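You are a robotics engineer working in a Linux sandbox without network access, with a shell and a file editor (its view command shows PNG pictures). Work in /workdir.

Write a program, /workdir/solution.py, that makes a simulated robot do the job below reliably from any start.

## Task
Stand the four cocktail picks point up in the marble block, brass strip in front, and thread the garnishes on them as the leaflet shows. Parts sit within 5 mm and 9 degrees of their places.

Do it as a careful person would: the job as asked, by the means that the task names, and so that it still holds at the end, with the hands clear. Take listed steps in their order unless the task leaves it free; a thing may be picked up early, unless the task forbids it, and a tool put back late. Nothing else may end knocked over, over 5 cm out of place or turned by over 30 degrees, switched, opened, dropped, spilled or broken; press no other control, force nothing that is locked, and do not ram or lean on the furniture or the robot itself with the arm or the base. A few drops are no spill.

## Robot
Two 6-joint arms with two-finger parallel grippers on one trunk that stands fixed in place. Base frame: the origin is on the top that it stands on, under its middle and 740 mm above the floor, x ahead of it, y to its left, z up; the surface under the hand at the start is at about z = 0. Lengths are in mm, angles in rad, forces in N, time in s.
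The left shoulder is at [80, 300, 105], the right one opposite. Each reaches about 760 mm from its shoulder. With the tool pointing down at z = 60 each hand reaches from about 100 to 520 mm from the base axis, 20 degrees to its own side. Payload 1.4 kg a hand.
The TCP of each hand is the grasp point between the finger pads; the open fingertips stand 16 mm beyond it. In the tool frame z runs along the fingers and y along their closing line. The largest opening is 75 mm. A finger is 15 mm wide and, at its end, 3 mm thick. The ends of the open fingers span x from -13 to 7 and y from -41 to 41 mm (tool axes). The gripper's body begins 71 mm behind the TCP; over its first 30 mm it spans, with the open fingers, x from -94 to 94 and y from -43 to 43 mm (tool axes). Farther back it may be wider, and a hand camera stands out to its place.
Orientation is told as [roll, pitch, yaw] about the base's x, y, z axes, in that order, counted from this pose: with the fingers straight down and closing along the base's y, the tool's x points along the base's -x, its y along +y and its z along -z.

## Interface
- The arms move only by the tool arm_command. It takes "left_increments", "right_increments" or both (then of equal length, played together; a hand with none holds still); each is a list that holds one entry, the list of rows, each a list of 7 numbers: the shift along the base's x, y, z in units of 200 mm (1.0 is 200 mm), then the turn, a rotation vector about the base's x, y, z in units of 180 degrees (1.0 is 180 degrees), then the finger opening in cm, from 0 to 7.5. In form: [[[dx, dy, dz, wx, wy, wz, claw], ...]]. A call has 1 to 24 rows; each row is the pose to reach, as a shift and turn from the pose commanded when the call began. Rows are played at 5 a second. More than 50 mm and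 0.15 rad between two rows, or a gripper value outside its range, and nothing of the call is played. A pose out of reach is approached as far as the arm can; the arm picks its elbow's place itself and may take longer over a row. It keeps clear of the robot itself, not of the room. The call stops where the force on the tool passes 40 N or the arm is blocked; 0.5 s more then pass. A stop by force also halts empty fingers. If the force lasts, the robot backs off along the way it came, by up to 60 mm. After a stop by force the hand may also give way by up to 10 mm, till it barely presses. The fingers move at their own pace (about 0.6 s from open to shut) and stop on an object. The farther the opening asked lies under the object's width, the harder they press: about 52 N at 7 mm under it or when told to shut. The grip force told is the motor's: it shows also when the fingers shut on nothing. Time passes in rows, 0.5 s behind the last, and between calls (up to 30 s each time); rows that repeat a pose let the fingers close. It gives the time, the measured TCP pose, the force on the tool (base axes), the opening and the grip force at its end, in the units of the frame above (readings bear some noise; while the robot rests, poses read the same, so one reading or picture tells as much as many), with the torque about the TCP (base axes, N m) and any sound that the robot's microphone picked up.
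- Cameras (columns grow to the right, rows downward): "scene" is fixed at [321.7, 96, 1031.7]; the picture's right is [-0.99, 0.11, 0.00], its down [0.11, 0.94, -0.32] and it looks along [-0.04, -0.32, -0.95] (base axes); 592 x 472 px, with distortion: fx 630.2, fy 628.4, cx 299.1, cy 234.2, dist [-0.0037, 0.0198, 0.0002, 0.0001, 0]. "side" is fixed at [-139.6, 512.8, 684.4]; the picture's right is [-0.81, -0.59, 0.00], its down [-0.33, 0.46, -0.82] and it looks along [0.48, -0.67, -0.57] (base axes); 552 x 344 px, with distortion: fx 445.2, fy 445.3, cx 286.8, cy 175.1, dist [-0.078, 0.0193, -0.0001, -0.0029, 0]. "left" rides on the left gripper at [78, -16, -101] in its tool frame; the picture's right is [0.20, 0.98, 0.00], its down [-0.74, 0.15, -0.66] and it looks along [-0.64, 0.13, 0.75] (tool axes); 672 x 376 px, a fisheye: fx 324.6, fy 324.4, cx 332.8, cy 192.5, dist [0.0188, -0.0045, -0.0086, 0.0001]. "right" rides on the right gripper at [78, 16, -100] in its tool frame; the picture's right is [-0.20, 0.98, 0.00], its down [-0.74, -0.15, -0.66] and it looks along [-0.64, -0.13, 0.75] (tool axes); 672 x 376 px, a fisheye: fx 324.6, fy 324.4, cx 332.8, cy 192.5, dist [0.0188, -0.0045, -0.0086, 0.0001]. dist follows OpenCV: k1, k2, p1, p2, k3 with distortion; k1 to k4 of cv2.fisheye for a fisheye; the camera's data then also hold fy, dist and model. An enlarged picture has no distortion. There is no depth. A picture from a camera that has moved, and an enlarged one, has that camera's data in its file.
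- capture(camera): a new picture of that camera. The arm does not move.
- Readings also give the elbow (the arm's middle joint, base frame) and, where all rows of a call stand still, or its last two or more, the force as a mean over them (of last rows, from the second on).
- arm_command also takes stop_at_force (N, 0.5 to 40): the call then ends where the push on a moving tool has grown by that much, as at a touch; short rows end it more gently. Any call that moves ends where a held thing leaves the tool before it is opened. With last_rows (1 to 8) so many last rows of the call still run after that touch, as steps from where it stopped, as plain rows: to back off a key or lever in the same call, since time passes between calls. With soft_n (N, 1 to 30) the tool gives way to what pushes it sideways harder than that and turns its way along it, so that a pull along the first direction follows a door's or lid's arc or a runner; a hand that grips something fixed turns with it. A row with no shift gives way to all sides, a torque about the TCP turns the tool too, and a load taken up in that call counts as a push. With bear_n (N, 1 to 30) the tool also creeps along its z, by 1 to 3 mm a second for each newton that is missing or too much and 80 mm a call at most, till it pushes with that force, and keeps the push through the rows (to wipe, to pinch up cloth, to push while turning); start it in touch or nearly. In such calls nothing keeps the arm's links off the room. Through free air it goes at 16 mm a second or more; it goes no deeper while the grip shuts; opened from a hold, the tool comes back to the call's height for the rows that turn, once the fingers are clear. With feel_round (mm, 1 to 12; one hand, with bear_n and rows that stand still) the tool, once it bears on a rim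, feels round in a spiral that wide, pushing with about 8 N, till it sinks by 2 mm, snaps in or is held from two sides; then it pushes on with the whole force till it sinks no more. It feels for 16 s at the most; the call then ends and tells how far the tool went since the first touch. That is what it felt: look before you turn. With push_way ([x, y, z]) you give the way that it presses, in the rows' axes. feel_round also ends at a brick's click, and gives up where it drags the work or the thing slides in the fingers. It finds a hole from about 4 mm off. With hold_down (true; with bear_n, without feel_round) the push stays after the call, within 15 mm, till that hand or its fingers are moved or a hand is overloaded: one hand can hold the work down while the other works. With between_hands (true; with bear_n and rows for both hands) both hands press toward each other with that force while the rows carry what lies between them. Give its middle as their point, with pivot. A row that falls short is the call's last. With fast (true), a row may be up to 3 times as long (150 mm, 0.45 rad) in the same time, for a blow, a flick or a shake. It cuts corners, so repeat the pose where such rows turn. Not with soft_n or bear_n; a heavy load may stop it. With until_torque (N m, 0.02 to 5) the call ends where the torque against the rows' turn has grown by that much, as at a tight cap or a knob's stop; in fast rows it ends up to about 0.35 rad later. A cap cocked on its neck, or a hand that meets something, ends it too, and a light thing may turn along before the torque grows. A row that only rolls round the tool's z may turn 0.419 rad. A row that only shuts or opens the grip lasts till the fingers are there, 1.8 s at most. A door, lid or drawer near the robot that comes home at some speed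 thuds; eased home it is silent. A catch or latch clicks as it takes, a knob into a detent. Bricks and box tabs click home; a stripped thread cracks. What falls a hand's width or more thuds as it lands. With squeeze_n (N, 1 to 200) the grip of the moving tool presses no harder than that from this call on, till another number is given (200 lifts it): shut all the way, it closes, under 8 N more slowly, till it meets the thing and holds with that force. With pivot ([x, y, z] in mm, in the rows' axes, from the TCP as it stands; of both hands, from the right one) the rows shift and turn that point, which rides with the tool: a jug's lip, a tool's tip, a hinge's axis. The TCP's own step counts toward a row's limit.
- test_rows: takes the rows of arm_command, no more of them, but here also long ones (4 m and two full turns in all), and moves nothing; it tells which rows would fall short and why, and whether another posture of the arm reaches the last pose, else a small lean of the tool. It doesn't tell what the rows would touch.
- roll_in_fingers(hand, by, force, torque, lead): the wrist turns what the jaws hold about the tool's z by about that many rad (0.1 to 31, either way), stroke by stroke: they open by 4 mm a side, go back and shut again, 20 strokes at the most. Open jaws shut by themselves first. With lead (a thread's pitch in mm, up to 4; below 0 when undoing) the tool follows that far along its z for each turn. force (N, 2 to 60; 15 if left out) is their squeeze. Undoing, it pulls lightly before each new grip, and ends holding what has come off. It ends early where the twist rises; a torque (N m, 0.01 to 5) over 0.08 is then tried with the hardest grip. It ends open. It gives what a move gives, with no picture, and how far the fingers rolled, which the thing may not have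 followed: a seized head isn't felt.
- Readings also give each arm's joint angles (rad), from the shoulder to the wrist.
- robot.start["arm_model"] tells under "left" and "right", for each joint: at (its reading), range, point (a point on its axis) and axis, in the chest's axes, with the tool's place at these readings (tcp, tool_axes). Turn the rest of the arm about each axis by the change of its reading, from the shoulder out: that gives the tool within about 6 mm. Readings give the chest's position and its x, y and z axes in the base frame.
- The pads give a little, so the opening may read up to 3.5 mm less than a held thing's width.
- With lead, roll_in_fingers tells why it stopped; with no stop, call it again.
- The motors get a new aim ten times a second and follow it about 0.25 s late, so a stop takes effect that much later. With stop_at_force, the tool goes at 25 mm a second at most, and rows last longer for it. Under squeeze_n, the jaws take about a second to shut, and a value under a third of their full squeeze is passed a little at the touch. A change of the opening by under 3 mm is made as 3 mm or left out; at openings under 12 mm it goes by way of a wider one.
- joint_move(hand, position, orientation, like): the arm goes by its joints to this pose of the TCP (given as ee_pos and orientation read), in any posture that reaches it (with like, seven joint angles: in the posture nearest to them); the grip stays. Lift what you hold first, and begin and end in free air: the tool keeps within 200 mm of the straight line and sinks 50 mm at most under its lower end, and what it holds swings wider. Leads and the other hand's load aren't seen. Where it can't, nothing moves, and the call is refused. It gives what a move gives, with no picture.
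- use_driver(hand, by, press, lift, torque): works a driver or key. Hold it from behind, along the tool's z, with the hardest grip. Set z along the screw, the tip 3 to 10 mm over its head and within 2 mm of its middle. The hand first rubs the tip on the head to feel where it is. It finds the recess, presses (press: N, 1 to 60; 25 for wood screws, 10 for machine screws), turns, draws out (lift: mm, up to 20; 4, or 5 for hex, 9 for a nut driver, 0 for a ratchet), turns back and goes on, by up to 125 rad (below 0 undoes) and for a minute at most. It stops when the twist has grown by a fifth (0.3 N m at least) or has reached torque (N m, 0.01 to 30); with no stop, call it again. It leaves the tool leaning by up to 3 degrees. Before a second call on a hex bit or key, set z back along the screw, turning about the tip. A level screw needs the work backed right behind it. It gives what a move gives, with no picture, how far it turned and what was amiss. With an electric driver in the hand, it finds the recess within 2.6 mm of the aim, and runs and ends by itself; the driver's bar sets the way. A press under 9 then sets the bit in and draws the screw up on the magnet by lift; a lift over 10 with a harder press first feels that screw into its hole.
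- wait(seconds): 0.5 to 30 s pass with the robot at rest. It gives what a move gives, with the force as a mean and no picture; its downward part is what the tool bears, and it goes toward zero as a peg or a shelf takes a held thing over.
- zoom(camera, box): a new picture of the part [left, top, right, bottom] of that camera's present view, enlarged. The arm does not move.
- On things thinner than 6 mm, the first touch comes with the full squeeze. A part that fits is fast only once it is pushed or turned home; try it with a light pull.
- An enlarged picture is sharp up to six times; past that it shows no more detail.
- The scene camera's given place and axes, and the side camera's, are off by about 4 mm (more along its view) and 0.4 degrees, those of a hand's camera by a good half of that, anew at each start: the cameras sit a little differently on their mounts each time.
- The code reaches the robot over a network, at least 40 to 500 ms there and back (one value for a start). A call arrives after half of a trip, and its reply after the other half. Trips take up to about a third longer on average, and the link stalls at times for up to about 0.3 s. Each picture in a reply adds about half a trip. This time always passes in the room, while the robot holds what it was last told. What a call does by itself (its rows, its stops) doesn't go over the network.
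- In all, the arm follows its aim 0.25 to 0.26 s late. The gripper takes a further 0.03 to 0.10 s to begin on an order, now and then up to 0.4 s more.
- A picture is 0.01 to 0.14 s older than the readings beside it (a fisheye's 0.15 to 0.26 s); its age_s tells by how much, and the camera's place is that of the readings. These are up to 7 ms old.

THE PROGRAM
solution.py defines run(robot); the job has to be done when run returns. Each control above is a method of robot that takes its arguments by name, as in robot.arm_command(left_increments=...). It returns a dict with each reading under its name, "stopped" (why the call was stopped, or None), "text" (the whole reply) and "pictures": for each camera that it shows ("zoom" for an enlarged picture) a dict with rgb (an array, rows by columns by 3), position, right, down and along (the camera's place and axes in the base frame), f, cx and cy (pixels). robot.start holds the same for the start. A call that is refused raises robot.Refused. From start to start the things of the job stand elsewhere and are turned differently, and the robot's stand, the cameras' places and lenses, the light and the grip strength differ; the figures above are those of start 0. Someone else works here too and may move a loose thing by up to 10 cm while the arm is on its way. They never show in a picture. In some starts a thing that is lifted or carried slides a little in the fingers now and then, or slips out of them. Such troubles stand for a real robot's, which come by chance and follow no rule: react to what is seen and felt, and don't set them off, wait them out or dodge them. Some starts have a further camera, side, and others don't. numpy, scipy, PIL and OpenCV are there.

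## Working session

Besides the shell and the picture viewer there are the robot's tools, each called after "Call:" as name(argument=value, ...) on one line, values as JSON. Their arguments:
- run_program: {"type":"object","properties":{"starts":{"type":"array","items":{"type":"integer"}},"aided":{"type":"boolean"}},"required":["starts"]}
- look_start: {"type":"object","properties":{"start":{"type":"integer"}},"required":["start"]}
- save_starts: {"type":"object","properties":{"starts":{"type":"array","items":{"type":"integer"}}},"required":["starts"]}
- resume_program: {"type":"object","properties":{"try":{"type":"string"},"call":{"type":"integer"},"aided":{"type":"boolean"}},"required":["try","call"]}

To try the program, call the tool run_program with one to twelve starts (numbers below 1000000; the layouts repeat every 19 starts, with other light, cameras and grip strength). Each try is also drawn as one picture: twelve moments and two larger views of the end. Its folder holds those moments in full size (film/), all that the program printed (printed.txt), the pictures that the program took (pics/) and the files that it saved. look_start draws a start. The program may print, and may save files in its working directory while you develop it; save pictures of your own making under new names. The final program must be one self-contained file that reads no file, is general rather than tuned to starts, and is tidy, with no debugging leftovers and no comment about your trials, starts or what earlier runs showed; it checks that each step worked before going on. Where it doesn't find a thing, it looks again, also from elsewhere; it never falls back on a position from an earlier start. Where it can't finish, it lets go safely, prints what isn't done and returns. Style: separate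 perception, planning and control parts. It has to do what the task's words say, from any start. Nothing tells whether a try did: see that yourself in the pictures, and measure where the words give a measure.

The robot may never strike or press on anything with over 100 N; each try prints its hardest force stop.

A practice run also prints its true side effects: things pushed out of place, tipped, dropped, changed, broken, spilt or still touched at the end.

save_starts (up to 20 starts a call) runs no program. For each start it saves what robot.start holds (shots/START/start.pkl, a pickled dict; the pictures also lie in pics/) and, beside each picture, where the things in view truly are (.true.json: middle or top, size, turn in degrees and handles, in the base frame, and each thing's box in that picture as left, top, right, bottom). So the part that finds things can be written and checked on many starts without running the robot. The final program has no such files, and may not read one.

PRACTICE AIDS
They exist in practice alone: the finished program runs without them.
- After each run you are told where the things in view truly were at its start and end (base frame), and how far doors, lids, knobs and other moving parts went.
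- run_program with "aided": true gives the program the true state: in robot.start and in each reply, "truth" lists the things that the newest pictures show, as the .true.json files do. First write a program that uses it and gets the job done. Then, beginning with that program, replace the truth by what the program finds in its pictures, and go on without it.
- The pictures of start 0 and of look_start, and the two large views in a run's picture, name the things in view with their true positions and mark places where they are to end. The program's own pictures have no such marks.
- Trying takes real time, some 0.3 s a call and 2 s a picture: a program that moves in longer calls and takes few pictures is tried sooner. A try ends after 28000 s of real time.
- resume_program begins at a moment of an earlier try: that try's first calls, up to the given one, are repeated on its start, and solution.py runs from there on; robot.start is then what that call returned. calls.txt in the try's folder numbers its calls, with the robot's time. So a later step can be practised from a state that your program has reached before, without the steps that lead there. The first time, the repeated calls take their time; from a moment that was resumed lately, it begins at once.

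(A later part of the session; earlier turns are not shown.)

```bash
cd /workdir && cat src/a_base.py src/b_things.py src/c_camera.py
```

```text
"""Stands four cocktail picks in the marble block and threads the garnishes on them.

The right arm does the work. It first learns its own kinematic errors from its hand camera,
then measures every part before gripping it, in the fingers, and after setting it. The left
hand holds its camera beside the block, so that each fit is seen from two sides.

Parts of this file: geometry, the things of the job, perception, planning, control, the job.
Lengths are in mm and angles in rad.
"""
from collections import namedtuple
from itertools import islice, product

import cv2
import numpy as np
from scipy import sparse
from scipy.linalg import block_diag
from scipy.sparse.csgraph import connected_components
from scipy.sparse.linalg import spsolve
from scipy.spatial import ConvexHull
from scipy.spatial.transform import Rotation


class Setback(Exception):
    """A step did not work out; it may be tried again."""


# ======================================================================================
# Geometry
# ======================================================================================

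UP = np.array([0.0, 0.0, 1.0])
FINGERS_DOWN = np.diag([-1.0, 1.0, -1.0])
DEG = np.pi / 180


def length(v):
    return np.linalg.norm(v, axis=-1)


def unit(v):
    return v / (length(v)[..., None] + 1e-12)


def skew(v):
    """The matrices that take the cross product with v."""
    return np.cross(np.eye(3), np.asarray(v, float)[..., None, :])


def turn(vector):
    """Rotation matrices from rotation vectors."""
    vector = np.asarray(vector, float)
    angle, k = length(vector)[..., None, None], skew(unit(vector))
    return np.eye(3) + np.sin(angle) * k + (1 - np.cos(angle)) * k @ k


def turn_between(first, second):
    """The rotation vectors, in base axes, that take the first axes to the second."""
    matrix = second @ np.swapaxes(first, -1, -2)
    return Rotation.from_matrix(matrix.reshape(-1, 3, 3)).as_rotvec().reshape(matrix.shape[:-1])


def swing(first, second):
    """The smallest rotation that takes the first direction to the second."""
    axis = np.cross(first, second)
    return turn(unit(axis) * np.arctan2(length(axis), first @ second))


def wrap(angle, period=2 * np.pi):
    return (angle + period / 2) % period - period / 2


def tool_axes(heading, tilt):
    """Tool axes with a level closing line and the fingers tilted toward the heading."""
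    heading, tilt = np.asarray(heading)[..., None], np.asarray(tilt)[..., None]
    return turn(heading * UP) @ turn(tilt * [0, -1, 0]) @ FINGERS_DOWN


class Pose:
    """A place p with axes R (as columns), or an array of them."""

    def __init__(self, p, R=np.eye(3)):
        self.p, self.R = np.asarray(p, float), R

    def __matmul__(self, other):
        return Pose(self.p + (self.R @ other.p[..., None])[..., 0], self.R @ other.R)

    def inverse(self):
        return Pose(-self.p @ self.R, self.R.T)

    def outward(self, points):
        """Points given in this frame, told in the frame around it."""
        return np.asarray(points, float) @ self.R.T + self.p

    def inward(self, points):
        return (np.asarray(points, float) - self.p) @ self.R

    def shifted(self, shift):
        return Pose(self.p + shift, self.R)

    @property
    def axis(self):
        return self.R[..., 2]

    @property
    def yaw(self):
        """The turn about the vertical; for the tool, its heading."""
        return np.arctan2(-self.R[..., 0, 1], self.R[..., 1, 1])


class Solid:
    """The convex hull of some corners."""

    def __init__(self, corners):
        hull = ConvexHull(corners)
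        self.corners = hull.points[hull.vertices]
        self.planes = np.unique(hull.equations.round(4), axis=0)

    def distance(self, points):
        """A lower bound of the distance; below zero inside."""
        return (points @ self.planes[:, :3].T + self.planes[:, 3]).max(-1)

    def hides(self, points, eye, margin):
        """Whether the solid, grown by the margin, lies between the eye and each point."""
        outside = points @ self.planes[:, :3].T + self.planes[:, 3] - margin
        rate = (eye - points) @ self.planes[:, :3].T + 1e-9
        crossing = -outside / rate
        enters = np.where(rate < 0, crossing, 0).max(-1)
        leaves = np.where(rate > 0, crossing, 1).min(-1)
        return np.maximum(enters, 0) < np.minimum(leaves, 1)


def box(xs, ys, zs):
    return Solid(list(product(xs, ys, zs)))


def bevelled_box(*ranges):
    """A box with 1 mm taken off its edges."""
    inward = np.array(list(product((1, -1), repeat=3)))
    return Solid(np.vstack([list(product(*ranges)) + inward * axes for axes in 1 - np.eye(3)]))


def ring(radius, z, x=0.0, y=0.0, count=48):
    angle = np.arange(count) * 2 * np.pi / count
    return np.c_[x + radius * np.cos(angle), y + radius * np.sin(angle), np.full(count, z)]


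def rectangle(half_x, y0, y1, z):
    return np.array([[-half_x, y0, z], [half_x, y0, z], [half_x, y1, z], [-half_x, y1, z]], float)


def turned(profile):
    """A convex solid of revolution from (radius, z) pairs."""
    return Solid(np.vstack([ring(radius, z) for radius, z in profile]))


def along_loop(loop, spacing):
    """Evenly spaced points on a closed line, with its direction at each."""
    sides = np.roll(loop, -1, axis=0) - loop
    ends = np.cumsum(length(sides))
    count = max(8, int(ends[-1] / spacing))
    way = (np.arange(count) + 0.5) * ends[-1] / count
    side = np.searchsorted(ends, way)
    direction = unit(sides[side])
    return loop[side] + sides[side] - direction * (ends[side] - way)[:, None], direction


class Kinematics:
    """An arm's nominal chain. All methods take arrays of postures or poses, too."""

    JOINTS = [0, 1, 3, 4, 5, 6]

    def __init__(self, start, side):
        model = start["arm_model"][side]
        chest = Pose(start["chest position"], np.array(start["chest axes"], float).T)
        self.home = np.array(model["at"])[self.JOINTS]
        self.low, self.high = np.array(model["range"])[self.JOINTS].T
        self.pivots = chest.outward(np.array(model["point"])[self.JOINTS])
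        self.axes = unit(np.array(model["axis"])[self.JOINTS] @ chest.R.T)
        axes = Rotation.from_matrix(np.array(model["tool_axes"]).T).as_matrix()
        self.tool = chest @ Pose(model["tcp"], axes)

    def chain(self, q):
        """The tool's pose, and a point on each joint's axis and its direction."""
        link = Pose(np.zeros(q.shape[:-1] + (3,)), np.broadcast_to(np.eye(3), q.shape[:-1] + (3, 3)))
        pivots, axes = [], []
        for joint, (pivot, axis) in enumerate(zip(self.pivots, self.axes)):
            pivots.append(link.R @ pivot + link.p)
            axes.append(link.R @ axis)
            R = turn((q[..., joint, None] - self.home[joint]) * axis)
            link = link @ Pose(pivot - R @ pivot, R)
        return link @ self.tool, np.stack(pivots, -2), np.stack(axes, -2)

    def pose(self, q):
        return self.chain(q)[0]

    def solve(self, pose, near=None):
        """The posture for a pose, whatever the joints' ranges; NaN where the arm is too short."""
        wrist = (pose @ Pose(self.tool.inward(self.pivots[5]))).p - self.pivots[0]
        q = np.zeros(wrist.shape[:-1] + (6,)) + (self.home if near is None else near)
        if near is None:
            q[..., 0] = np.arctan2(wrist[..., 1], wrist[..., 0]) * self.axes[0, 2]
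        for _ in range(30):
            tool, pivots, axes = self.chain(q)
            miss = np.concatenate([pose.p - tool.p, 200 * turn_between(tool.R, pose.R)], -1)
            if length(miss).max() < 0.01:
                break
            slope = np.concatenate([np.cross(axes, tool.p[..., None, :] - pivots), 200 * axes], -1)
            normal = slope @ np.swapaxes(slope, -1, -2) + 10 * np.eye(6)
            step = np.linalg.solve(normal, slope @ miss[..., None])[..., 0]
            q = q + step / np.maximum(1, np.abs(step).max(-1, keepdims=True) / 0.35)
        return np.where(length(miss)[..., None] < 0.5, q, np.nan)

    def slack(self, q):
        """How far the tightest joint is from the end of its range."""
        return np.nan_to_num(np.minimum(q - self.low, self.high - q).min(-1), nan=-1.0)


# ======================================================================================
# The things of the job
# ======================================================================================

class Shape:
    """Convex solids and lines drawn on them. The origin is under the middle, z is up."""

    def __init__(self, name, solids, marks=(), spacing=1.5, yaws=None, colour=None, bore=()):
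        self.name, self.solids, self.spacing, self.colour = name, solids, spacing, colour
        self.yaws = yaws  # the range of turns in which it is looked for; None if it is round
        self.lines = marks
        self.marks = [along_loop(mark, min(spacing, 1.2) if np.ptp(mark[:, 0]) < 15 else spacing) for mark in marks]
        self.bore = [along_loop(mark, 0.3) for mark in bore]  # from above, its shadow shows instead of the marks
        self.corners = np.vstack([solid.corners for solid in solids])
        self.height, self.width = self.corners[:, 2].max(), 2 * self.corners[:, 1].max()
        self.radius = length(self.corners[:, :2]).max()
        self.bounds = box(*zip(self.corners.min(0), self.corners.max(0)))
        self.relief = max([0] + [-solids[0].distance(mark).min() for mark in (*marks, *bore)])  # how deep marks are sunk
        self.skin = np.vstack([self.edges(eye)[0] for eye in ring(1000, 500, count=5)])[::3]

    def edges(self, eye):
        """The points and directions of the outlines and marks that show from the eye."""
        facing = swing(UP, unit(UP * self.height / 2 - eye))
        loops = list(self.bore if self.bore and facing[2, 2] < -0.7 else self.marks)
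        for solid in self.solids:
            seen = (solid.corners - eye) @ facing
            flat = (1000 * seen[:, :2] / seen[:, 2:]).astype(np.float32)
            outline = cv2.convexHull(flat, returnPoints=False)[:, 0]
            loops.append(along_loop(solid.corners[outline], self.spacing))
        points, directions = map(np.vstack, zip(*loops))
        shown = ~self.hides(points, eye, -0.25 - self.relief)
        return points[shown], directions[shown]

    def hides(self, points, eye, margin):
        hidden = self.bounds.hides(points, eye, margin)
        hidden[hidden] = np.any([solid.hides(points[hidden], eye, margin) for solid in self.solids], axis=0)
        return hidden

    def squashed(self, width):
        """The shape pressed to this width along its y."""
        scale = [1, min(width / self.width, 1), 1]
        return Shape(self.name, [Solid(solid.corners * scale) for solid in self.solids],
                     [line * scale for line in self.lines], self.spacing, self.yaws, self.colour)


# A thing's doubt is the covariance of its shift and turn, in its own axes.
Thing = namedtuple("Thing", "shape pose doubt", defaults=[0.0])
Colour = namedtuple("Colour", "hues saturations darkest", defaults=[0.0])  # ranges, the hues in degrees


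def corners(*things):
    return np.vstack([thing.pose.outward(thing.shape.corners) for thing in things])


def ball(name, radius, height, colour, rim=True, barrel=False):
    """A ball or a barrel with flat ends, bored along its axis. The rim of the upper end may show."""
    way, bulge = np.linspace(-1, 1, 17), radius - END_RADIUS
    radii = radius - bulge * way ** 2 if barrel else np.sqrt(radius ** 2 - bulge * (radius + END_RADIUS) * way ** 2)
    marks = [ring(MOUTH_RADIUS, height)] + [ring(END_RADIUS, height)] * rim
    return Shape(name, [turned(zip(radii, height / 2 * (1 + way)))], marks, colour=colour, bore=[ring(2.5, height - 1.1)] * rim)


def wheel(name, radius, height, colour):
    """A slice with rings of rind and pith round its bore."""
    marks = [ring(mark, height) for mark in (0.932 * radius, 0.803 * radius, 0.222 * radius, MOUTH_RADIUS)]
    return Shape(name, [turned([(radius, 0), (radius, height)])], marks, 2.0, colour=colour)


def cube(name, side, height, colour):
    half = side / 2
    marks = [rectangle(half, -half, half, height), ring(3.15, height)]
    return Shape(name, [box((-half, half), (-half, half), (0, height))], marks, yaws=(-45 * DEG, 45 * DEG), colour=colour)


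MOUTH_RADIUS, END_RADIUS = 3.75, 6.1
CHERRY = ball("cherry", 11.35, 19.4, Colour((-35, 14), (0.25, 1)), rim=False)
OLIVE = ball("olive", 10.0, 24.3, Colour((48, 100), (0.3, 1)), barrel=True)
ONION = ball("pearl onion", 10.5, 17.3, Colour((-180, 180), (0, 0.27), 0.45))
ORANGE = wheel("orange wheel", 25.0, 8.0, Colour((8, 48), (0.25, 1)))
LIME = wheel("lime wheel", 21.0, 8.0, Colour((58, 140), (0.2, 1)))
GINGER = cube("candied ginger", 18.0, 12.8, Colour((14, 39), (0.35, 1)))
PINEAPPLE = cube("pineapple cube", 20.0, 18.0, Colour((39, 65), (0.3, 1)))
GARNISHES = (ORANGE, LIME, CHERRY, OLIVE, PINEAPPLE, GINGER, ONION)

COLLAR_TOP, PICK_LENGTH, SHAFT_RADIUS = 44.0, 118.0, 1.6
PIVOT_HEIGHT = 12.0  # a pick has play in its hole and leans about this point
SHAFT = turned([(SHAFT_RADIUS, 40), (SHAFT_RADIUS, 112), (0.3, PICK_LENGTH)])
PICK = Shape("pick", [turned([(3.0, 0), (4.0, 1), (4.0, 38)]),
                      turned([(6, 35), (7, 36), (7, 43), (6, COLLAR_TOP)]), SHAFT])

# The leaflet: the block's seats from left to right with the brass strip in front, each from the bottom up.
RECIPE = ((PICK, CHERRY, ORANGE, CHERRY), (PICK, GINGER, LIME, CHERRY),
          (PICK, OLIVE, ONION, OLIVE), (PICK, PINEAPPLE, ORANGE, CHERRY))

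BLOCK_TOP = 34.0
BLOCK_SEATS = np.array([[x, 8.0, 9.0] for x in (-93, -31, 31, 93)])  # where the picks' feet stand
BLOCK = Shape("marble block", [bevelled_box((-128, 128), (-34.5, 34.5), (0, BLOCK_TOP))],
              [rectangle(110, -31, -23, BLOCK_TOP + 0.3), rectangle(110, 13, 21.2, -34.8)[:, [0, 2, 1]]]
              + [ring(4.35, BLOCK_TOP - 1.4, x, y) for x, y, _ in BLOCK_SEATS], 4.0, (-135 * DEG, -45 * DEG))

HOLDER_SEATS = np.array([[x, 0.0, 5.0] for x in (-67.5, -22.5, 22.5, 67.5)])
HOLDER = Shape("pick holder", [box((-87.5, 87.5), (-23, 23), (0, 26))],
               [rectangle(87.5, -23, 23, 26)] + [ring(5.7, 26, x, y) for x, y, _ in HOLDER_SEATS], 4.0, (0, np.pi),
               Colour((15, 50), (0.2, 1)))

TRAY_FLOOR = 4.0
TRAY = Shape("tray", [box(xs, ys, (TRAY_FLOOR, 9)) for side in (-1, 1) for xs, ys in
                      (((-136, 136), (85.5 * side, 90 * side)), ((140.5 * side, 145 * side), (-81, 81)))],
             spacing=4.0, yaws=(0, np.pi))  # its rim


def finger(side):
    """A finger with its carrier, in the tool's frame when shut."""
    sections = [((-4.5, 4.2), 3, 16), ((-30, 7), 8, -10), ((-62, 7), 19, -40), ((-94, 7), 23, -50), ((-94, 7), 25, -62)]
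    corners = [list(product(xs, (0, side * thickness), (z,))) for xs, thickness, z in sections]
    solids = [Solid(lower + upper) for lower, upper in zip(corners, corners[1:])]
    return Shape("finger", solids + [box((-94, 7), (-side * 40, side * 26), (-71, -61))])


FINGERS = {side: finger(side) for side in (-1, 1)}
FINGER_CORNER = np.array([4.2, 0.0, 16.0])  # the lowest point of the tilted fingers
HAND_BODY = Shape("hand", [box((-94, 8), (-44, 44), (-90, -71)), box((-100, -12), (-32, 32), (-200, -90))])
HAND_CAMERA = Shape("camera", [Solid([(x, y, z) for y in (-1, 35) for x, z in
                                      ((66, -109), (89, -88), (106, -107), (83, -129))]),
                               Solid([(x, y + dy, z + dz) for x, y, z in ((-14, 4, -126), (80, 16, -110))
                                      for dy, dz in product((-6, 6), repeat=2)])])


def hand_things(tool, opening):
    """The fingers and the gripper's body as things."""
    fingers = [Thing(shape, tool @ Pose([0, side * opening / 2, 0])) for side, shape in FINGERS.items()]
    return fingers + [Thing(HAND_BODY, tool)]


# ======================================================================================
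# Perception: cameras and the arm's calibration
# ======================================================================================

FAINT_EDGE = 3.0  # grey levels


def camera_pose(picture):
    axes = np.array([picture["right"], picture["down"], picture["along"]]).T
    return Pose(picture["position"], Rotation.from_matrix(axes).as_matrix())


class View:
    """A picture with its lens and the camera's pose."""

    OPPONENT_COLOURS = np.array([[0.33, 0.34, 0.33], [1, -1, 0], [0.4, 0.4, -0.8]], np.float32)

    def __init__(self, picture, pose=None):
        self.rgb = picture["rgb"]
        self.pose = pose or camera_pose(picture)
        self.size = np.array(self.rgb.shape[1::-1])
        self.focal = np.array([picture["f"], picture.get("fy", picture["f"])])
        self.centre = np.array([picture["cx"], picture["cy"]])
        self.model, self.dist = picture.get("model"), picture.get("dist")
        brightness = self.rgb[::8, ::8].mean(-1)
        self.white = 1 + np.median(self.rgb[::8, ::8][brightness >= np.median(brightness)], axis=0)
        self.screens = []  # the things that may stand in the way of the view
        self._slopes = {}

    @property
    def tones(self):
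        return cv2.transform(self.rgb.astype(np.float32), self.OPPONENT_COLOURS)

    def features(self):
        """The rays to the picture's distinct spots, and how each spot looks."""
        sift = cv2.SIFT_create(1500, contrastThreshold=0.015, enable_precise_upscale=True)
        spots, looks = sift.detectAndCompute(cv2.cvtColor(self.rgb, cv2.COLOR_RGB2GRAY), None)
        if not spots:
            return np.zeros((0, 3)), np.zeros((0, 128))
        return self.rays(np.array([spot.pt for spot in spots])), np.sqrt(looks / looks.sum(1, keepdims=True))

    def _distort(self, x):
        r2 = np.minimum((x * x).sum(-1, keepdims=True), 100) + 1e-12
        if self.model == "fisheye":
            angle = np.arctan(np.sqrt(r2))
            return x * angle / np.sqrt(r2) * np.polyval([*self.dist[::-1], 1], angle ** 2)
        if self.dist is None:
            return x
        k1, k2, p1, p2, k3 = self.dist
        r2, p = np.minimum(r2, 2), np.array([p2, p1])
        return x * (np.polyval([k3, k2, k1, 1], r2) + 2 * (x @ p)[..., None]) + r2 * p

    def lens(self, local):
        """The pixels of points given in the camera's frame."""
        return self._distort(local[..., :2] / np.maximum(local[..., 2:], 1e-3)) * self.focal + self.centre

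    def project(self, points):
        return self.lens(self.pose.inward(points))

    def rays(self, pixels):
        """Unit directions in the camera's frame."""
        wanted = (pixels - self.centre) / self.focal
        x = wanted.copy()
        for _ in range(40):
            x *= (length(wanted) / (length(self._distort(x)) + 1e-12))[..., None]
        return unit(np.concatenate([x, np.ones_like(x[..., :1])], -1))

    def shows(self, points, margin=0.7, others=()):
        """Which points lie in the picture and behind nothing."""
        pixels = self.project(points)
        shown = ((pixels > 3) & (pixels < self.size - 4)).all(-1) & (unit(points - self.pose.p) @ self.pose.axis > 0.52)
        for thing in (*self.screens, *others):
            shown[shown] = ~thing.shape.hides(thing.pose.inward(points[shown]), thing.pose.inward(self.pose.p), margin)
        return shown

    def slopes(self, blur):
        """The slope field at about this blur."""
        blur = max(0.8, round(2 * blur) / 2)
        if blur not in self._slopes:
            self._slopes[blur] = slope_field(self.tones, blur)
        return self._slopes[blur]

    def scale(self, point):
        """Pixels per mm at a point."""
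        across = unit(np.cross(point - self.pose.p, self.pose.R[:, 1]))
        return length(self.project(point + across) - self.project(point))


def sample(image, pixels):
    """The image's values at a two-dimensional array of pixels."""
    return cv2.remap(image, pixels.astype(np.float32), None, cv2.INTER_LINEAR, borderMode=cv2.BORDER_REPLICATE)


def slope_field(tones, blur):
    """The squared slope of the tones: its size, and its direction as a vector at twice the angle."""
    smooth = cv2.GaussianBlur(tones, (0, 0), blur)
    x, y = (cv2.Scharr(smooth, -1, *order, scale=np.hypot(blur, 1) / 32) for order in ((1, 0), (0, 1)))
    total = np.ones((1, 3), np.float32)
    return np.dstack([cv2.transform(part, total) for part in (x * x + y * y, x * x - y * y, 2 * x * y)])


def doubled(directions):
    """Unit vectors at twice the angle of the normals to these directions."""
    x, y = np.moveaxis(unit(directions[..., :2]), -1, 0)
    return np.stack([y * y - x * x, -2 * x * y], -1)


def edge_strength(slopes):
    """Slopes scaled so that any distinct edge counts as one, whatever its contrast."""
    return slopes[..., 1:] / (slopes[..., :1] + FAINT_EDGE ** 2)


class Calibration:
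    """How the true joints and the hand camera's mount differ from what is read.

    Each joint has an offset, a gain error, a sag under the hand's weight and some play.
    They are found by a bundle adjustment over features that several hand pictures show.
    """

    PLAY = 0.0027  # the motor's way across half of a joint's play
    SPREAD = np.r_[[0.002, 0.03, 0.03, 0.04, 0.04, 0.08], [0.005] * 6, [0.02] * 6,
                   [0.003, 0.0003, 0.0003, 0.0003, 0.0015, 0.001], [2.5] * 3, [0.005] * 3]
    JITTER = np.array([0.0012, 0.0004, 0.0005, 0.0006, 0.0008, 0.0006])  # left over at any one posture
    PIXEL_NOISE = 0.001  # rad

    def __init__(self, kinematics, mount):
        self.kinematics, self.nominal_mount = kinematics, mount
        self.errors = np.zeros(len(self.SPREAD))
        self.shots, self.matches = [], []
        self.landmarks, self.landmark_of = np.zeros((0, 3)), {}  # the places of the features that fit well

    def _causes(self, q, play):
        """What each of a joint's four errors is multiplied by."""
        tool, pivots, axes = self.kinematics.chain(q)
        weight = (tool @ Pose([-44, 0, -130])).p[..., None, :]
        lever = (axes * np.cross(UP, weight - pivots)).sum(-1) / 400
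        return np.stack([np.ones_like(q), q - self.kinematics.home, lever, play + 0 * q], -2)

    def _deviation(self, q, play):
        return (self._causes(q, play) * self.errors[:24].reshape(4, 6)).sum(-2)

    def joints(self, motors, play=0.0):
        return motors + self._deviation(motors, play)

    def motors(self, joints):
        return joints - self._deviation(joints - self._deviation(joints, 0.0), 0.0)

    @property
    def mount(self):
        """The camera's pose in the tool's frame."""
        return Pose(self.nominal_mount.p + self.errors[24:27], turn(self.errors[27:]) @ self.nominal_mount.R)

    def _matches(self, rays, looks):
        """Pairs of one of these features and one in the pictures so far that look alike."""
        pairs = [np.zeros((0, 2), int)]
        for shot in self.shots:
            unlike = 1 - looks @ shot["looks"].T
            best, second = np.partition(unlike, 1, axis=1)[:, :2].T
            partner = unlike.argmin(1)
            mutual = unlike.argmin(0)[partner] == np.arange(len(rays))
            on_hand = length(rays - shot["rays"][partner]) < 0.01
            good = np.flatnonzero((best < 0.55 * second) & mutual & ~on_hand)
            pairs.append(np.c_[good, shot["first"] + partner[good]])
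        return np.vstack(pairs)

    def add(self, view):
        """Takes in a hand picture and matches its features with those of the earlier ones."""
        rays, looks = view.features()
        if len(rays) > 20:
            first = sum(len(shot["rays"]) for shot in self.shots)
            self.matches.append(self._matches(rays, looks) + [first, 0])
            self.shots.append(dict(rays=rays, looks=looks, first=first, motors=view.motors, play=view.play))

    def resect(self, view):
        """The pose of any camera, by the landmarks that its picture shows; None if these are too few."""
        rays, looks = view.features()
        if len(rays) <= 20:
            return None
        pairs = {(mine, self.landmark_of[theirs]) for mine, theirs in self._matches(rays, looks) if theirs in self.landmark_of}
        if len(pairs) < 15:
            return None
        mine, landmarks = np.array(sorted(pairs)).T
        found, rotation, shift, agreeing = cv2.solvePnPRansac(
            self.landmarks[landmarks], rays[mine, :2] / rays[mine, 2:], np.eye(3), None,
            iterationsCount=500, reprojectionError=0.006, confidence=0.9999)
        return Pose(shift[:, 0], turn(rotation[:, 0])).inverse() if found and len(agreeing) >= 15 else None

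    def adjust(self):
        """Fits the errors to all pictures so far; returns how many sightings agree with the fit."""
        motors, play = (np.array([shot[key] for shot in self.shots]) for key in ("motors", "play"))
        rays, jitter = np.vstack([shot["rays"] for shot in self.shots]), np.zeros_like(motors)
        shots = np.repeat(np.arange(len(self.shots)), [len(shot["rays"]) for shot in self.shots])
        for gate in (0.1, 0.02, 0.006):
            cameras = self.kinematics.pose(self.joints(motors, play) + jitter) @ self.mount
            feature, point, places = self._tracks(cameras.p[shots], np.einsum("nij,nj->ni", cameras.R[shots], rays), gate)
            if len(places) < 20:
                return 0
            for _ in range(5):
                misses = self._improve(motors, play, jitter, shots[feature], rays[feature], point, places)
        agrees = misses < 2 * self.PIXEL_NOISE
        sure = np.bincount(point, agrees) > 3
        self.landmarks, number = places[sure], np.cumsum(sure) - 1
        self.landmark_of = dict(zip(feature[sure[point]], number[point[sure[point]]]))
        return int(agrees.sum())

    def _tracks(self, eye, way, gate):
        """Joins matched features whose rays meet into points; gives the features, their points and the places."""
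        a, b = np.vstack(self.matches).T
        meet = np.abs((unit(np.cross(eye[a] - eye[b], way[b])) * way[a]).sum(1)) < gate
        links = sparse.coo_matrix((np.ones(meet.sum()), (a[meet], b[meet])), (len(way),) * 2)
        count, point = connected_components(links, directed=False)
        across = np.eye(3) - way[:, :, None] * way[:, None, :]
        normal, pull, worst = np.zeros((count, 3, 3)), np.zeros((count, 3, 1)), np.zeros(count)
        np.add.at(normal, point, across)
        np.add.at(pull, point, across @ eye[:, :, None])
        places = np.linalg.solve(normal + 1e-9 * np.eye(3), pull)[..., 0]
        np.maximum.at(worst, point, length(unit(places[point] - eye) - way))
        good = (np.bincount(point) > 2) & (np.linalg.eigvalsh(normal)[:, 0] > 0.01) & (worst < 1.5 * gate)
        used = good[point]
        return np.flatnonzero(used), (np.cumsum(good) - 1)[point[used]], places[good]

    def _improve(self, motors, play, jitter, shot, ray, point, places):
        """One Gauss-Newton step on the errors, the jitter and the places, all changed in place."""
        tools, pivots, axes = self.kinematics.chain(self.joints(motors, play) + jitter)
        cameras = tools @ self.mount
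        way, sight = np.einsum("nij,nj->ni", cameras.R[shot], ray), places[point] - cameras.p[shot]
        miss = unit(sight) - way
        usual = max(1.5 * self.PIXEL_NOISE, 2 * np.median(length(miss)))
        weight = 1.5 / np.hypot(usual, length(miss))

        by_place = (np.eye(3) - unit(sight)[:, :, None] * unit(sight)[:, None, :]) / length(sight)[:, None, None]
        sweep = np.cross(axes, cameras.p[:, None] - pivots)
        by_joint = skew(way) @ axes[shot].swapaxes(1, 2) - by_place @ sweep[shot].swapaxes(1, 2)
        by_error = (by_joint[:, :, None] * self._causes(motors, play)[shot, None]).reshape(-1, 3, 24)
        slopes = np.concatenate([by_error, -by_place @ tools.R[shot], skew(way) @ tools.R[shot],
                                 by_joint, by_place], 2) * weight[:, None, None]
        shared, own = len(self.errors), len(self.errors) + jitter.size
        columns = np.c_[np.tile(np.arange(shared), (len(shot), 1)), shared + 6 * shot[:, None] + np.arange(6),
                        own + 3 * point[:, None] + np.arange(3)].repeat(3, axis=0)
        slope = sparse.csr_matrix((slopes.ravel(), columns.ravel(), np.arange(len(columns) + 1) * columns.shape[1]))
        prior = np.r_[self.SPREAD, np.tile(self.JITTER, len(motors)), np.full(places.size, 1e3)] ** -2
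        pull = slope.T @ (miss * weight[:, None]).ravel()
        pull[:own] += prior[:own] * np.r_[self.errors, jitter.ravel()]
        step = spsolve((slope.T @ slope + sparse.diags(prior)).tocsc(), -pull)
        self.errors += step[:shared]
        jitter += step[shared:own].reshape(-1, 6)
        places += step[own:].reshape(-1, 3)
        return length(miss)
```

```bash
cd /workdir && cat src/d_find.py src/e_eye.py
```

```text
# ======================================================================================
# Perception: finding and measuring things
# ======================================================================================

SEEN, GLIMPSED = 0.42, 0.24  # the share of a thing's edges that must show: anywhere, and in a seat


def loosened(thing, level, height, yaw=0.0, lean=0.0):
    """The thing with more doubt about its pose."""
    spread = np.kron(np.eye(2), thing.pose.R.T) * [level, level, height, lean, lean, yaw * bool(thing.shape.yaws)]
    spread[:3, 3:] = skew(min(thing.shape.height / 2, PIVOT_HEIGHT) * UP) @ spread[3:, 3:]
    return thing._replace(doubt=thing.doubt + spread @ spread.T)


def as_gripped(thing, tool, opening):
    """The thing in the tool's frame, once the fingers have centred it, squared it up and squashed it."""
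    pose = tool.inverse() @ thing.pose
    axes, middle = swing(pose.R[:, 1], np.array([0.0, 1.0, 0.0])) @ pose.R, thing.shape.height / 2 * UP
    shape = thing.shape if thing.shape is PICK else thing.shape.squashed(opening + 1.1)
    doubt = np.diag([0.6, 0.8, 0.4, 0.015, 0.015, 0.015 * bool(shape.yaws)]) ** 2
    return Thing(shape, Pose(pose.outward(middle) * [1, 0, 1] - axes @ middle, axes), doubt)


def slid(thing, shift, lean):
    """The held thing with doubt about how it has slid and turned between the fingers."""
    spread = np.diag([shift, 0.1 * shift, shift, 0.1 * lean, lean, 0.1 * lean * bool(thing.shape.yaws)])
    spread[:3, 3:] = skew(thing.shape.height / 2 * UP) @ spread[3:, 3:]
    return thing._replace(doubt=thing.doubt + spread @ spread.T)


def nudged(pose, change):
    return pose @ Pose(change[..., :3], turn(change[..., 3:]))


def shown_edges(shape, pose, view, others):
    """The points and directions, in the shape's frame, of those of its edges that the view shows."""
    points, directions = shape.edges(pose.inward(view.pose.p))
    shown = view.shows(pose.outward(points), others=others)
    return points[shown], directions[shown]


def likely_changes(thing, views, others, freedom, count):
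    """Tries poses within the thing's doubt; gives the best few, as multiples of the freedom."""
    outlines = []
    for view in views:
        points, directions = shown_edges(thing.shape, thing.pose, view, others)
        if len(points) > 5:
            every = 1 + len(points) // 100
            points, ends = points[::every], (points + directions)[::every]
            normals = doubled(view.project(thing.pose.outward(ends)) - view.project(thing.pose.outward(points)))
            outlines.append((view, points, normals, view.slopes(0.5 * view.scale(thing.pose.p))))

    def merits(changes):
        poses, total = nudged(thing.pose, changes @ freedom.T), 0.0
        for view, points, normals, slopes in outlines:
            pixels = view.project(points @ poses.R.swapaxes(1, 2) + poses.p[:, None])
            total += (edge_strength(sample(slopes, pixels)) * normals).sum((1, 2))
        return total / max(1, sum(len(outline[1]) for outline in outlines)) - 0.01 * length(changes) ** 2

    scatter = np.random.default_rng(0).normal(size=(max(1500, 500 * count), 6))
    felt = length(freedom[:3].T) + length(freedom[3:].T) * length(thing.shape.bounds.corners).max()
    changes = 1.3 * scatter * (felt > 0.3)
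    merit, best = np.concatenate([merits(batch) for batch in np.split(changes, len(changes) // 500)]), []
    while len(best) < count and merit.max() > -1:
        top = changes[merit.argmax()]
        near = top + scatter[:150] * (felt > 0.3) / np.maximum(1.5 * felt, 2)
        best.append(near[merits(near).argmax()])
        merit[length((changes - top) * felt) < 2] = -1
    return best


def edge_misses(shape, pose, view, others, reach):
    """For each shown edge point: the way to the picture's edge, its trust, and its slope by the pose."""
    points, directions = shown_edges(shape, pose, view, others)
    if len(points) == 0:
        return np.zeros(0), np.zeros(0), np.zeros((0, 6))
    scale, pixels = view.scale(pose.outward(points.mean(0))), view.project(pose.outward(points))
    by_shift = (view.project(pose.outward(points[:, None] + 0.1 * np.eye(3))) - pixels[:, None]) / 0.1
    along = unit(np.einsum("ni,nij->nj", directions, by_shift))
    normals = along[:, ::-1] * [1, -1]
    reach = max(reach * scale, 0.8)
    steps = np.arange(-int(2.5 * reach) - 1, int(2.5 * reach) + 2)
    slopes = sample(view.slopes(0.15 * scale), pixels[:, None] + steps[:, None] * normals[:, None])
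    steep = np.sqrt(slopes[..., 0])
    before, here, after = steep[:, :-2], steep[:, 1:-1], steep[:, 2:]
    ways = steps[1:-1] + (after - before) / np.maximum(2 * (2 * here - before - after), 1e-3)
    strength = (edge_strength(slopes[:, 1:-1]) * doubled(along)[:, None]).sum(-1).clip(0)
    trust = strength * (here > np.maximum(before, after)) * np.exp(-0.5 * (ways / reach) ** 2)
    chosen = np.arange(len(points)), (trust * np.sqrt(here)).argmax(1)
    push = np.einsum("nij,nj->ni", by_shift, normals) / scale
    return ways[chosen] / scale, trust[chosen], np.c_[push, np.cross(points, push)]


def measure(thing, views, others=(), guesses=3):
    """Fits the thing's edges to the views. Gives the thing, and the share of its edges that were seen."""
    variances, directions = np.linalg.eigh(thing.doubt)
    freedom, fits = directions * np.sqrt(variances.clip(0)), []
    for change in likely_changes(thing, views, others, freedom, 1 if len(views) > 2 else guesses):
        for reach in (1.0, 0.7, 0.5, 0.35, 0.35):
            pose = nudged(thing.pose, freedom @ change)
            normal, pull, trusts = np.eye(6), -change, []
            for view in views:
                ways, trust, slope = edge_misses(thing.shape, pose, view, others, reach)
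                noise = np.hypot(0.08, 0.25 / view.scale(pose.p))
                weighted = (slope @ freedom).T * trust / (max(len(trust), 40) * noise ** 2)
                normal, pull = normal + weighted @ slope @ freedom, pull + weighted @ ways
                trusts.extend(trust)
            change = change + np.linalg.solve(normal, pull)
        support = sum(trusts) / max(len(trusts), 15)
        fitted = Thing(thing.shape, nudged(thing.pose, freedom @ change), freedom @ np.linalg.solve(normal, freedom.T))
        fits.append((support - 0.005 * change @ change, fitted, support))
    return max(fits, key=lambda fit: fit[0])[1:]


class Pairing:
    """The held thing and what it goes on or in, measured together in two views.

    The near view, from the working hand, shows them where the arm takes them to be; the side view
    shows them where the survey has them. The offset between the two is found along with both poses.
    """

    HELD, SEAT = NEAR, SIDE = 0, 1
    OFFSET_DOUBT = 2.2 ** 2 * np.eye(3)

    def __init__(self, held, seat, near, side, others):
        self.things, self.views, self.others = (held, seat), (near, side), others
        self.change, self.doubt = np.zeros(15), block_diag(held.doubt, seat.doubt, self.OFFSET_DOUBT)

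    @property
    def offset(self):
        return self.change[12:]

    def _slope(self, thing, view):
        slope = np.eye(6, 15, 6 * thing)
        slope[:3, 12:] = (thing - view) * self.things[thing].pose.R.T
        return slope

    def expected(self, thing, view):
        """One of the things as one of the views should show it."""
        (shape, pose, _), slope = self.things[thing], self._slope(thing, view)
        return Thing(shape, nudged(pose, slope @ self.change), slope @ self.doubt @ slope.T)

    def observe(self, thing, view, guesses=3):
        """Takes in what one view shows of one thing. Tells whether it shows it."""
        others = [*self.others, self.expected(1 - thing, view), *self.views[1 - view].screens]
        before = self.expected(thing, view)
        after, support = measure(before, [self.views[view]], others, guesses)
        if support > SEEN:
            step = before.pose.inverse() @ after.pose
            gain = self.doubt @ self._slope(thing, view).T @ np.linalg.pinv(before.doubt, 1e-10)
            self.change = self.change + gain @ np.r_[step.p, turn_between(np.eye(3), step.R)]
            self.doubt = self.doubt + gain @ (after.doubt - before.doubt) @ gain.T
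        return support > SEEN


def colour_of(thing, views):
    """The thing's hue, saturation and brightness, against the white of each picture."""
    middle, colours = thing.shape.height / 2 * UP, []
    for view in views:
        rim, _ = thing.shape.edges(thing.pose.inward(view.pose.p))
        spots = thing.pose.outward(middle + (rim - middle) * np.array([0.5, 0.65, 0.8])[:, None, None])
        colours.extend(sample(view.rgb, view.project(spots)).reshape(-1, 3) / view.white)
    return cv2.cvtColor(np.median(colours, axis=0).astype(np.float32)[None, None], cv2.COLOR_RGB2HSV)[0, 0]


def has_its_colour(thing, views):
    if thing.shape.colour is None:
        return True
    hue, saturation, brightness = colour_of(thing, views)
    (low, high), (palest, fullest), darkest = thing.shape.colour
    return (hue - low) % 360 <= high - low and palest <= saturation <= fullest and brightness >= darkest


def overlaps(thing, others):
    middle = thing.pose.outward(thing.shape.height / 2 * UP)
    return any(solid.distance(other.pose.inward(middle)) < 4 for other in others for solid in other.shape.solids)


class Survey:
    """Finds things anywhere on the table, by their edges in top views made from many pictures."""

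    STEP, COARSE = 1.25, 8  # mm a cell; cells between the points that are projected exactly
    CORNER, CELLS = np.array([60.0, -640.0]), (56 * 8, 80 * 8)

    def __init__(self, views):
        self.views, self._levels = views, {}
        coarse = np.stack(np.meshgrid(*(np.arange(n // self.COARSE) for n in self.CELLS)), -1)
        self.grid = self.CORNER + ((coarse + 0.5) * self.COARSE - 0.5) * self.STEP

    @staticmethod
    def sharpness(view, points):
        """How well the view shows level detail at these points."""
        sight = view.pose.p - points
        return view.shows(points, margin=3.0) * (200 * sight[..., 2] / length(sight) ** 2) ** 2

    def best_views(self, point, count=6):
        sharpness = np.array([self.sharpness(view, point[None])[0] for view in self.views])
        return [self.views[index] for index in np.argsort(-sharpness)[:count] if sharpness[index] > 0]

    def level(self, z):
        """The edges at this height, as a mean over the views."""
        if z not in self._levels:
            points, total, weights = np.insert(self.grid, 2, z, axis=-1), 0.0, 0.05
            for view in self.views:
                weight = cv2.resize(self.sharpness(view, points).astype(np.float32), self.CELLS)[..., None]
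                top_view = sample(view.tones, cv2.resize(view.project(points), self.CELLS))
                total, weights = total + weight * edge_strength(slope_field(top_view, 0.9)), weights + weight
            self._levels[z] = total / weights
        return self._levels[z]

    def guesses(self, shape, z):
        """Poses at which the edges of the shape's top match, the best first."""
        points, directions = shape.edges(1e4 * UP)
        top = points[:, 2] > shape.height - 12.5
        points, directions, heights = points[top], directions[top], 3 * np.round((z + points[top, 2]) / 3)
        yaws = np.arange(*shape.yaws, 4 / shape.radius) if shape.yaws else [0.0]
        half, score, best_yaw = int(shape.radius / self.STEP) + 2, 0.0, 0.0
        for yaw in yaws:
            R, match = turn(yaw * UP), 0.0
            columns, rows = np.round((points @ R.T)[:, :2] / self.STEP).astype(int).T + half
            for height in np.unique(heights):
                pattern = np.zeros((2 * half + 1, 2 * half + 1, 2), np.float32)
                np.add.at(pattern, (rows, columns), doubled(directions @ R.T) * (heights == height)[:, None])
                match += sum(cv2.filter2D(self.level(height)[..., k], -1, pattern[..., k] / len(points),
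                                          borderType=cv2.BORDER_CONSTANT) for k in (0, 1))
            score, best_yaw = np.maximum(score, match), np.where(match > score, yaw, best_yaw)
        while score.max() > 0.1:
            _, _, _, cell = cv2.minMaxLoc(score)
            yield Pose([*(self.CORNER + self.STEP * np.array(cell)), z], turn(best_yaw[cell[::-1]] * UP))
            cv2.circle(score, cell, 8, 0, -1)

    def check(self, thing, known):
        """Measures a thing that may stand at a known place."""
        views = self.best_views(thing.pose.outward(min(thing.shape.height, COLLAR_TOP) * UP))
        if not views or not has_its_colour(thing, views):
            return thing, 0.0
        return measure(loosened(thing, 1.5, 1.5, 0.05, 0.04), views, known)

    def find(self, shape, z, count=1, known=()):
        """Up to so many things of this shape that stand at this height, the surest first."""
        fits = []
        for pose in islice(self.guesses(shape, z), 60):
            taken = [*known, *(thing for thing, support in fits if support > 0.6)]
            views = self.best_views(pose.outward(shape.height * UP))
            thing = loosened(Thing(shape, pose), 2.0, 2.5, 2 / shape.radius)
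            if len(views) > 1 and not overlaps(thing, taken) and has_its_colour(thing, views):
                fits.append(measure(thing, views, known))
            if len(fits) > count + 2:
                break
        found = []
        for thing, support in sorted(fits, key=lambda fit: -fit[1]):
            if support > SEEN and not overlaps(thing, found):
                found.append(thing)
        return found[:count]


class Scene:
    """Where the things of the job were last seen."""

    def __init__(self):
        self.block = self.holder = self.tray = None
        self.loose, self.stacks = [], [[] for _ in RECIPE]

    def things(self, without=None):
        things = [self.block, self.holder, self.tray, *self.loose, *sum(self.stacks, [])]
        return [thing for thing in things if thing is not None and thing is not without]

    def missing(self):
        """The seats and shapes that are still to be set, in the leaflet's order."""
        return [(seat, shapes[layer]) for layer in range(len(RECIPE[0])) for seat, shapes in enumerate(RECIPE)
                if layer >= len(self.stacks[seat])]

    def hole(self, seat):
        return self.block.pose.outward([*BLOCK_SEATS[seat, :2], BLOCK_TOP])

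    def seated_pick(self, seat):
        return Thing(PICK, self.block.pose @ Pose(BLOCK_SEATS[seat]))

    def goal(self, seat):
        """The place of the next part at this seat of the block."""
        height = sum(COLLAR_TOP if thing.shape is PICK else thing.shape.height for thing in self.stacks[seat])
        return self.block.pose @ Pose(BLOCK_SEATS[seat] + height * UP)

    def mouth(self, seat):
        """Where the next part's foot enters: the top of the hole, or the pick's point."""
        return self.seated_pick(seat).pose.outward(PICK_LENGTH * UP) if self.stacks[seat] else self.hole(seat)

    def take_in(self, survey):
        """Finds everything anew."""
        blocks = survey.find(BLOCK, 0.0)
        if not blocks:
            raise Setback("the marble block is not seen")
        self.block, self.loose, table = blocks[0], [], blocks[0].pose.p[2]
        self.holder = next(iter(survey.find(HOLDER, table, 1, blocks)), None)
        counts, self.stacks = [len(stack) for stack in self.stacks], [[] for _ in RECIPE]
        for seat, (shapes, count) in enumerate(zip(RECIPE, counts)):
            for layer, shape in enumerate(shapes[:count + 1]):
                thing, support = survey.check(Thing(shape, self.goal(seat)), self.things())
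                if layer < count or support > GLIMPSED:
                    self.stacks[seat].append(thing)
        if self.holder is not None:
            table = self.holder.pose.p[2]
            picks = [survey.check(Thing(PICK, Pose(seat)), self.things()) for seat in self.holder.pose.outward(HOLDER_SEATS)]
            self.loose += [pick for pick, support in picks if support > GLIMPSED]
        for pose in islice(survey.guesses(TRAY, table), 1):
            self.tray, _ = survey.check(Thing(TRAY, pose), blocks)
        wanted = [shape for _, shape in self.missing()]
        for shape in GARNISHES:
            if shape in wanted:
                self.loose += survey.find(shape, table + TRAY_FLOOR, wanted.count(shape), self.things())


class Eye:
    """A hand's camera."""

    def __init__(self, robot, arm):
        self.robot, self.arm, self.calibration = robot, arm, arm.calibration
        self.lens = View(robot.start["pictures"][arm.side])

    def look(self, points=None):
        """A picture from where the hand stands, enlarged on the points if any are given."""
        if points is None:
            picture = self.robot.capture(camera=self.arm.side)["pictures"][self.arm.side]
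        else:
            picture = self.robot.zoom(camera=self.arm.side, box=self._box(points))["pictures"]["zoom"]
        view = View(picture)
        view.motors, view.play, view.opening = self.arm.motors, self.arm.play, self.arm.opening
        self.locate(view)
        return view

    def locate(self, view):
        """Sets the view's pose by the present calibration."""
        view.tool = self.calibration.kinematics.pose(self.calibration.joints(view.motors, view.play))
        view.pose, view.screens = view.tool @ self.calibration.mount, hand_things(view.tool, view.opening)

    def correct(self, view, pose):
        """Takes this to be the camera's true pose, for this view and the next ones."""
        self.calibration.nominal_mount = view.tool.inverse() @ pose
        self.locate(view)

    def orient(self, view, landmark, others, shift, angle, guesses=3):
        """Corrects the camera's pose by a thing whose place is known."""
        spread = np.diag([shift] * 3 + [angle] * 3)
        spread[:3, 3:] = angle * skew(landmark.pose.inward(view.pose.p))
        seen, support = measure(landmark._replace(doubt=spread @ spread.T), [view], others, guesses)
        if support > GLIMPSED:
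            self.correct(view, landmark.pose @ seen.pose.inverse() @ view.pose)

    def _box(self, points):
        self.lens.pose = self.arm.tool @ self.calibration.mount
        pixels = self.lens.project(points).clip(0, self.lens.size)
        half = np.clip(np.ptp(pixels, axis=0).max() / 2 + 20, 56, self.lens.size.min() // 2 - 1)
        middle = np.clip((pixels.min(0) + pixels.max(0)) / 2, half, self.lens.size - half)
        return [int(round(edge)) for edge in (*(middle - half), *(middle + half))]
```

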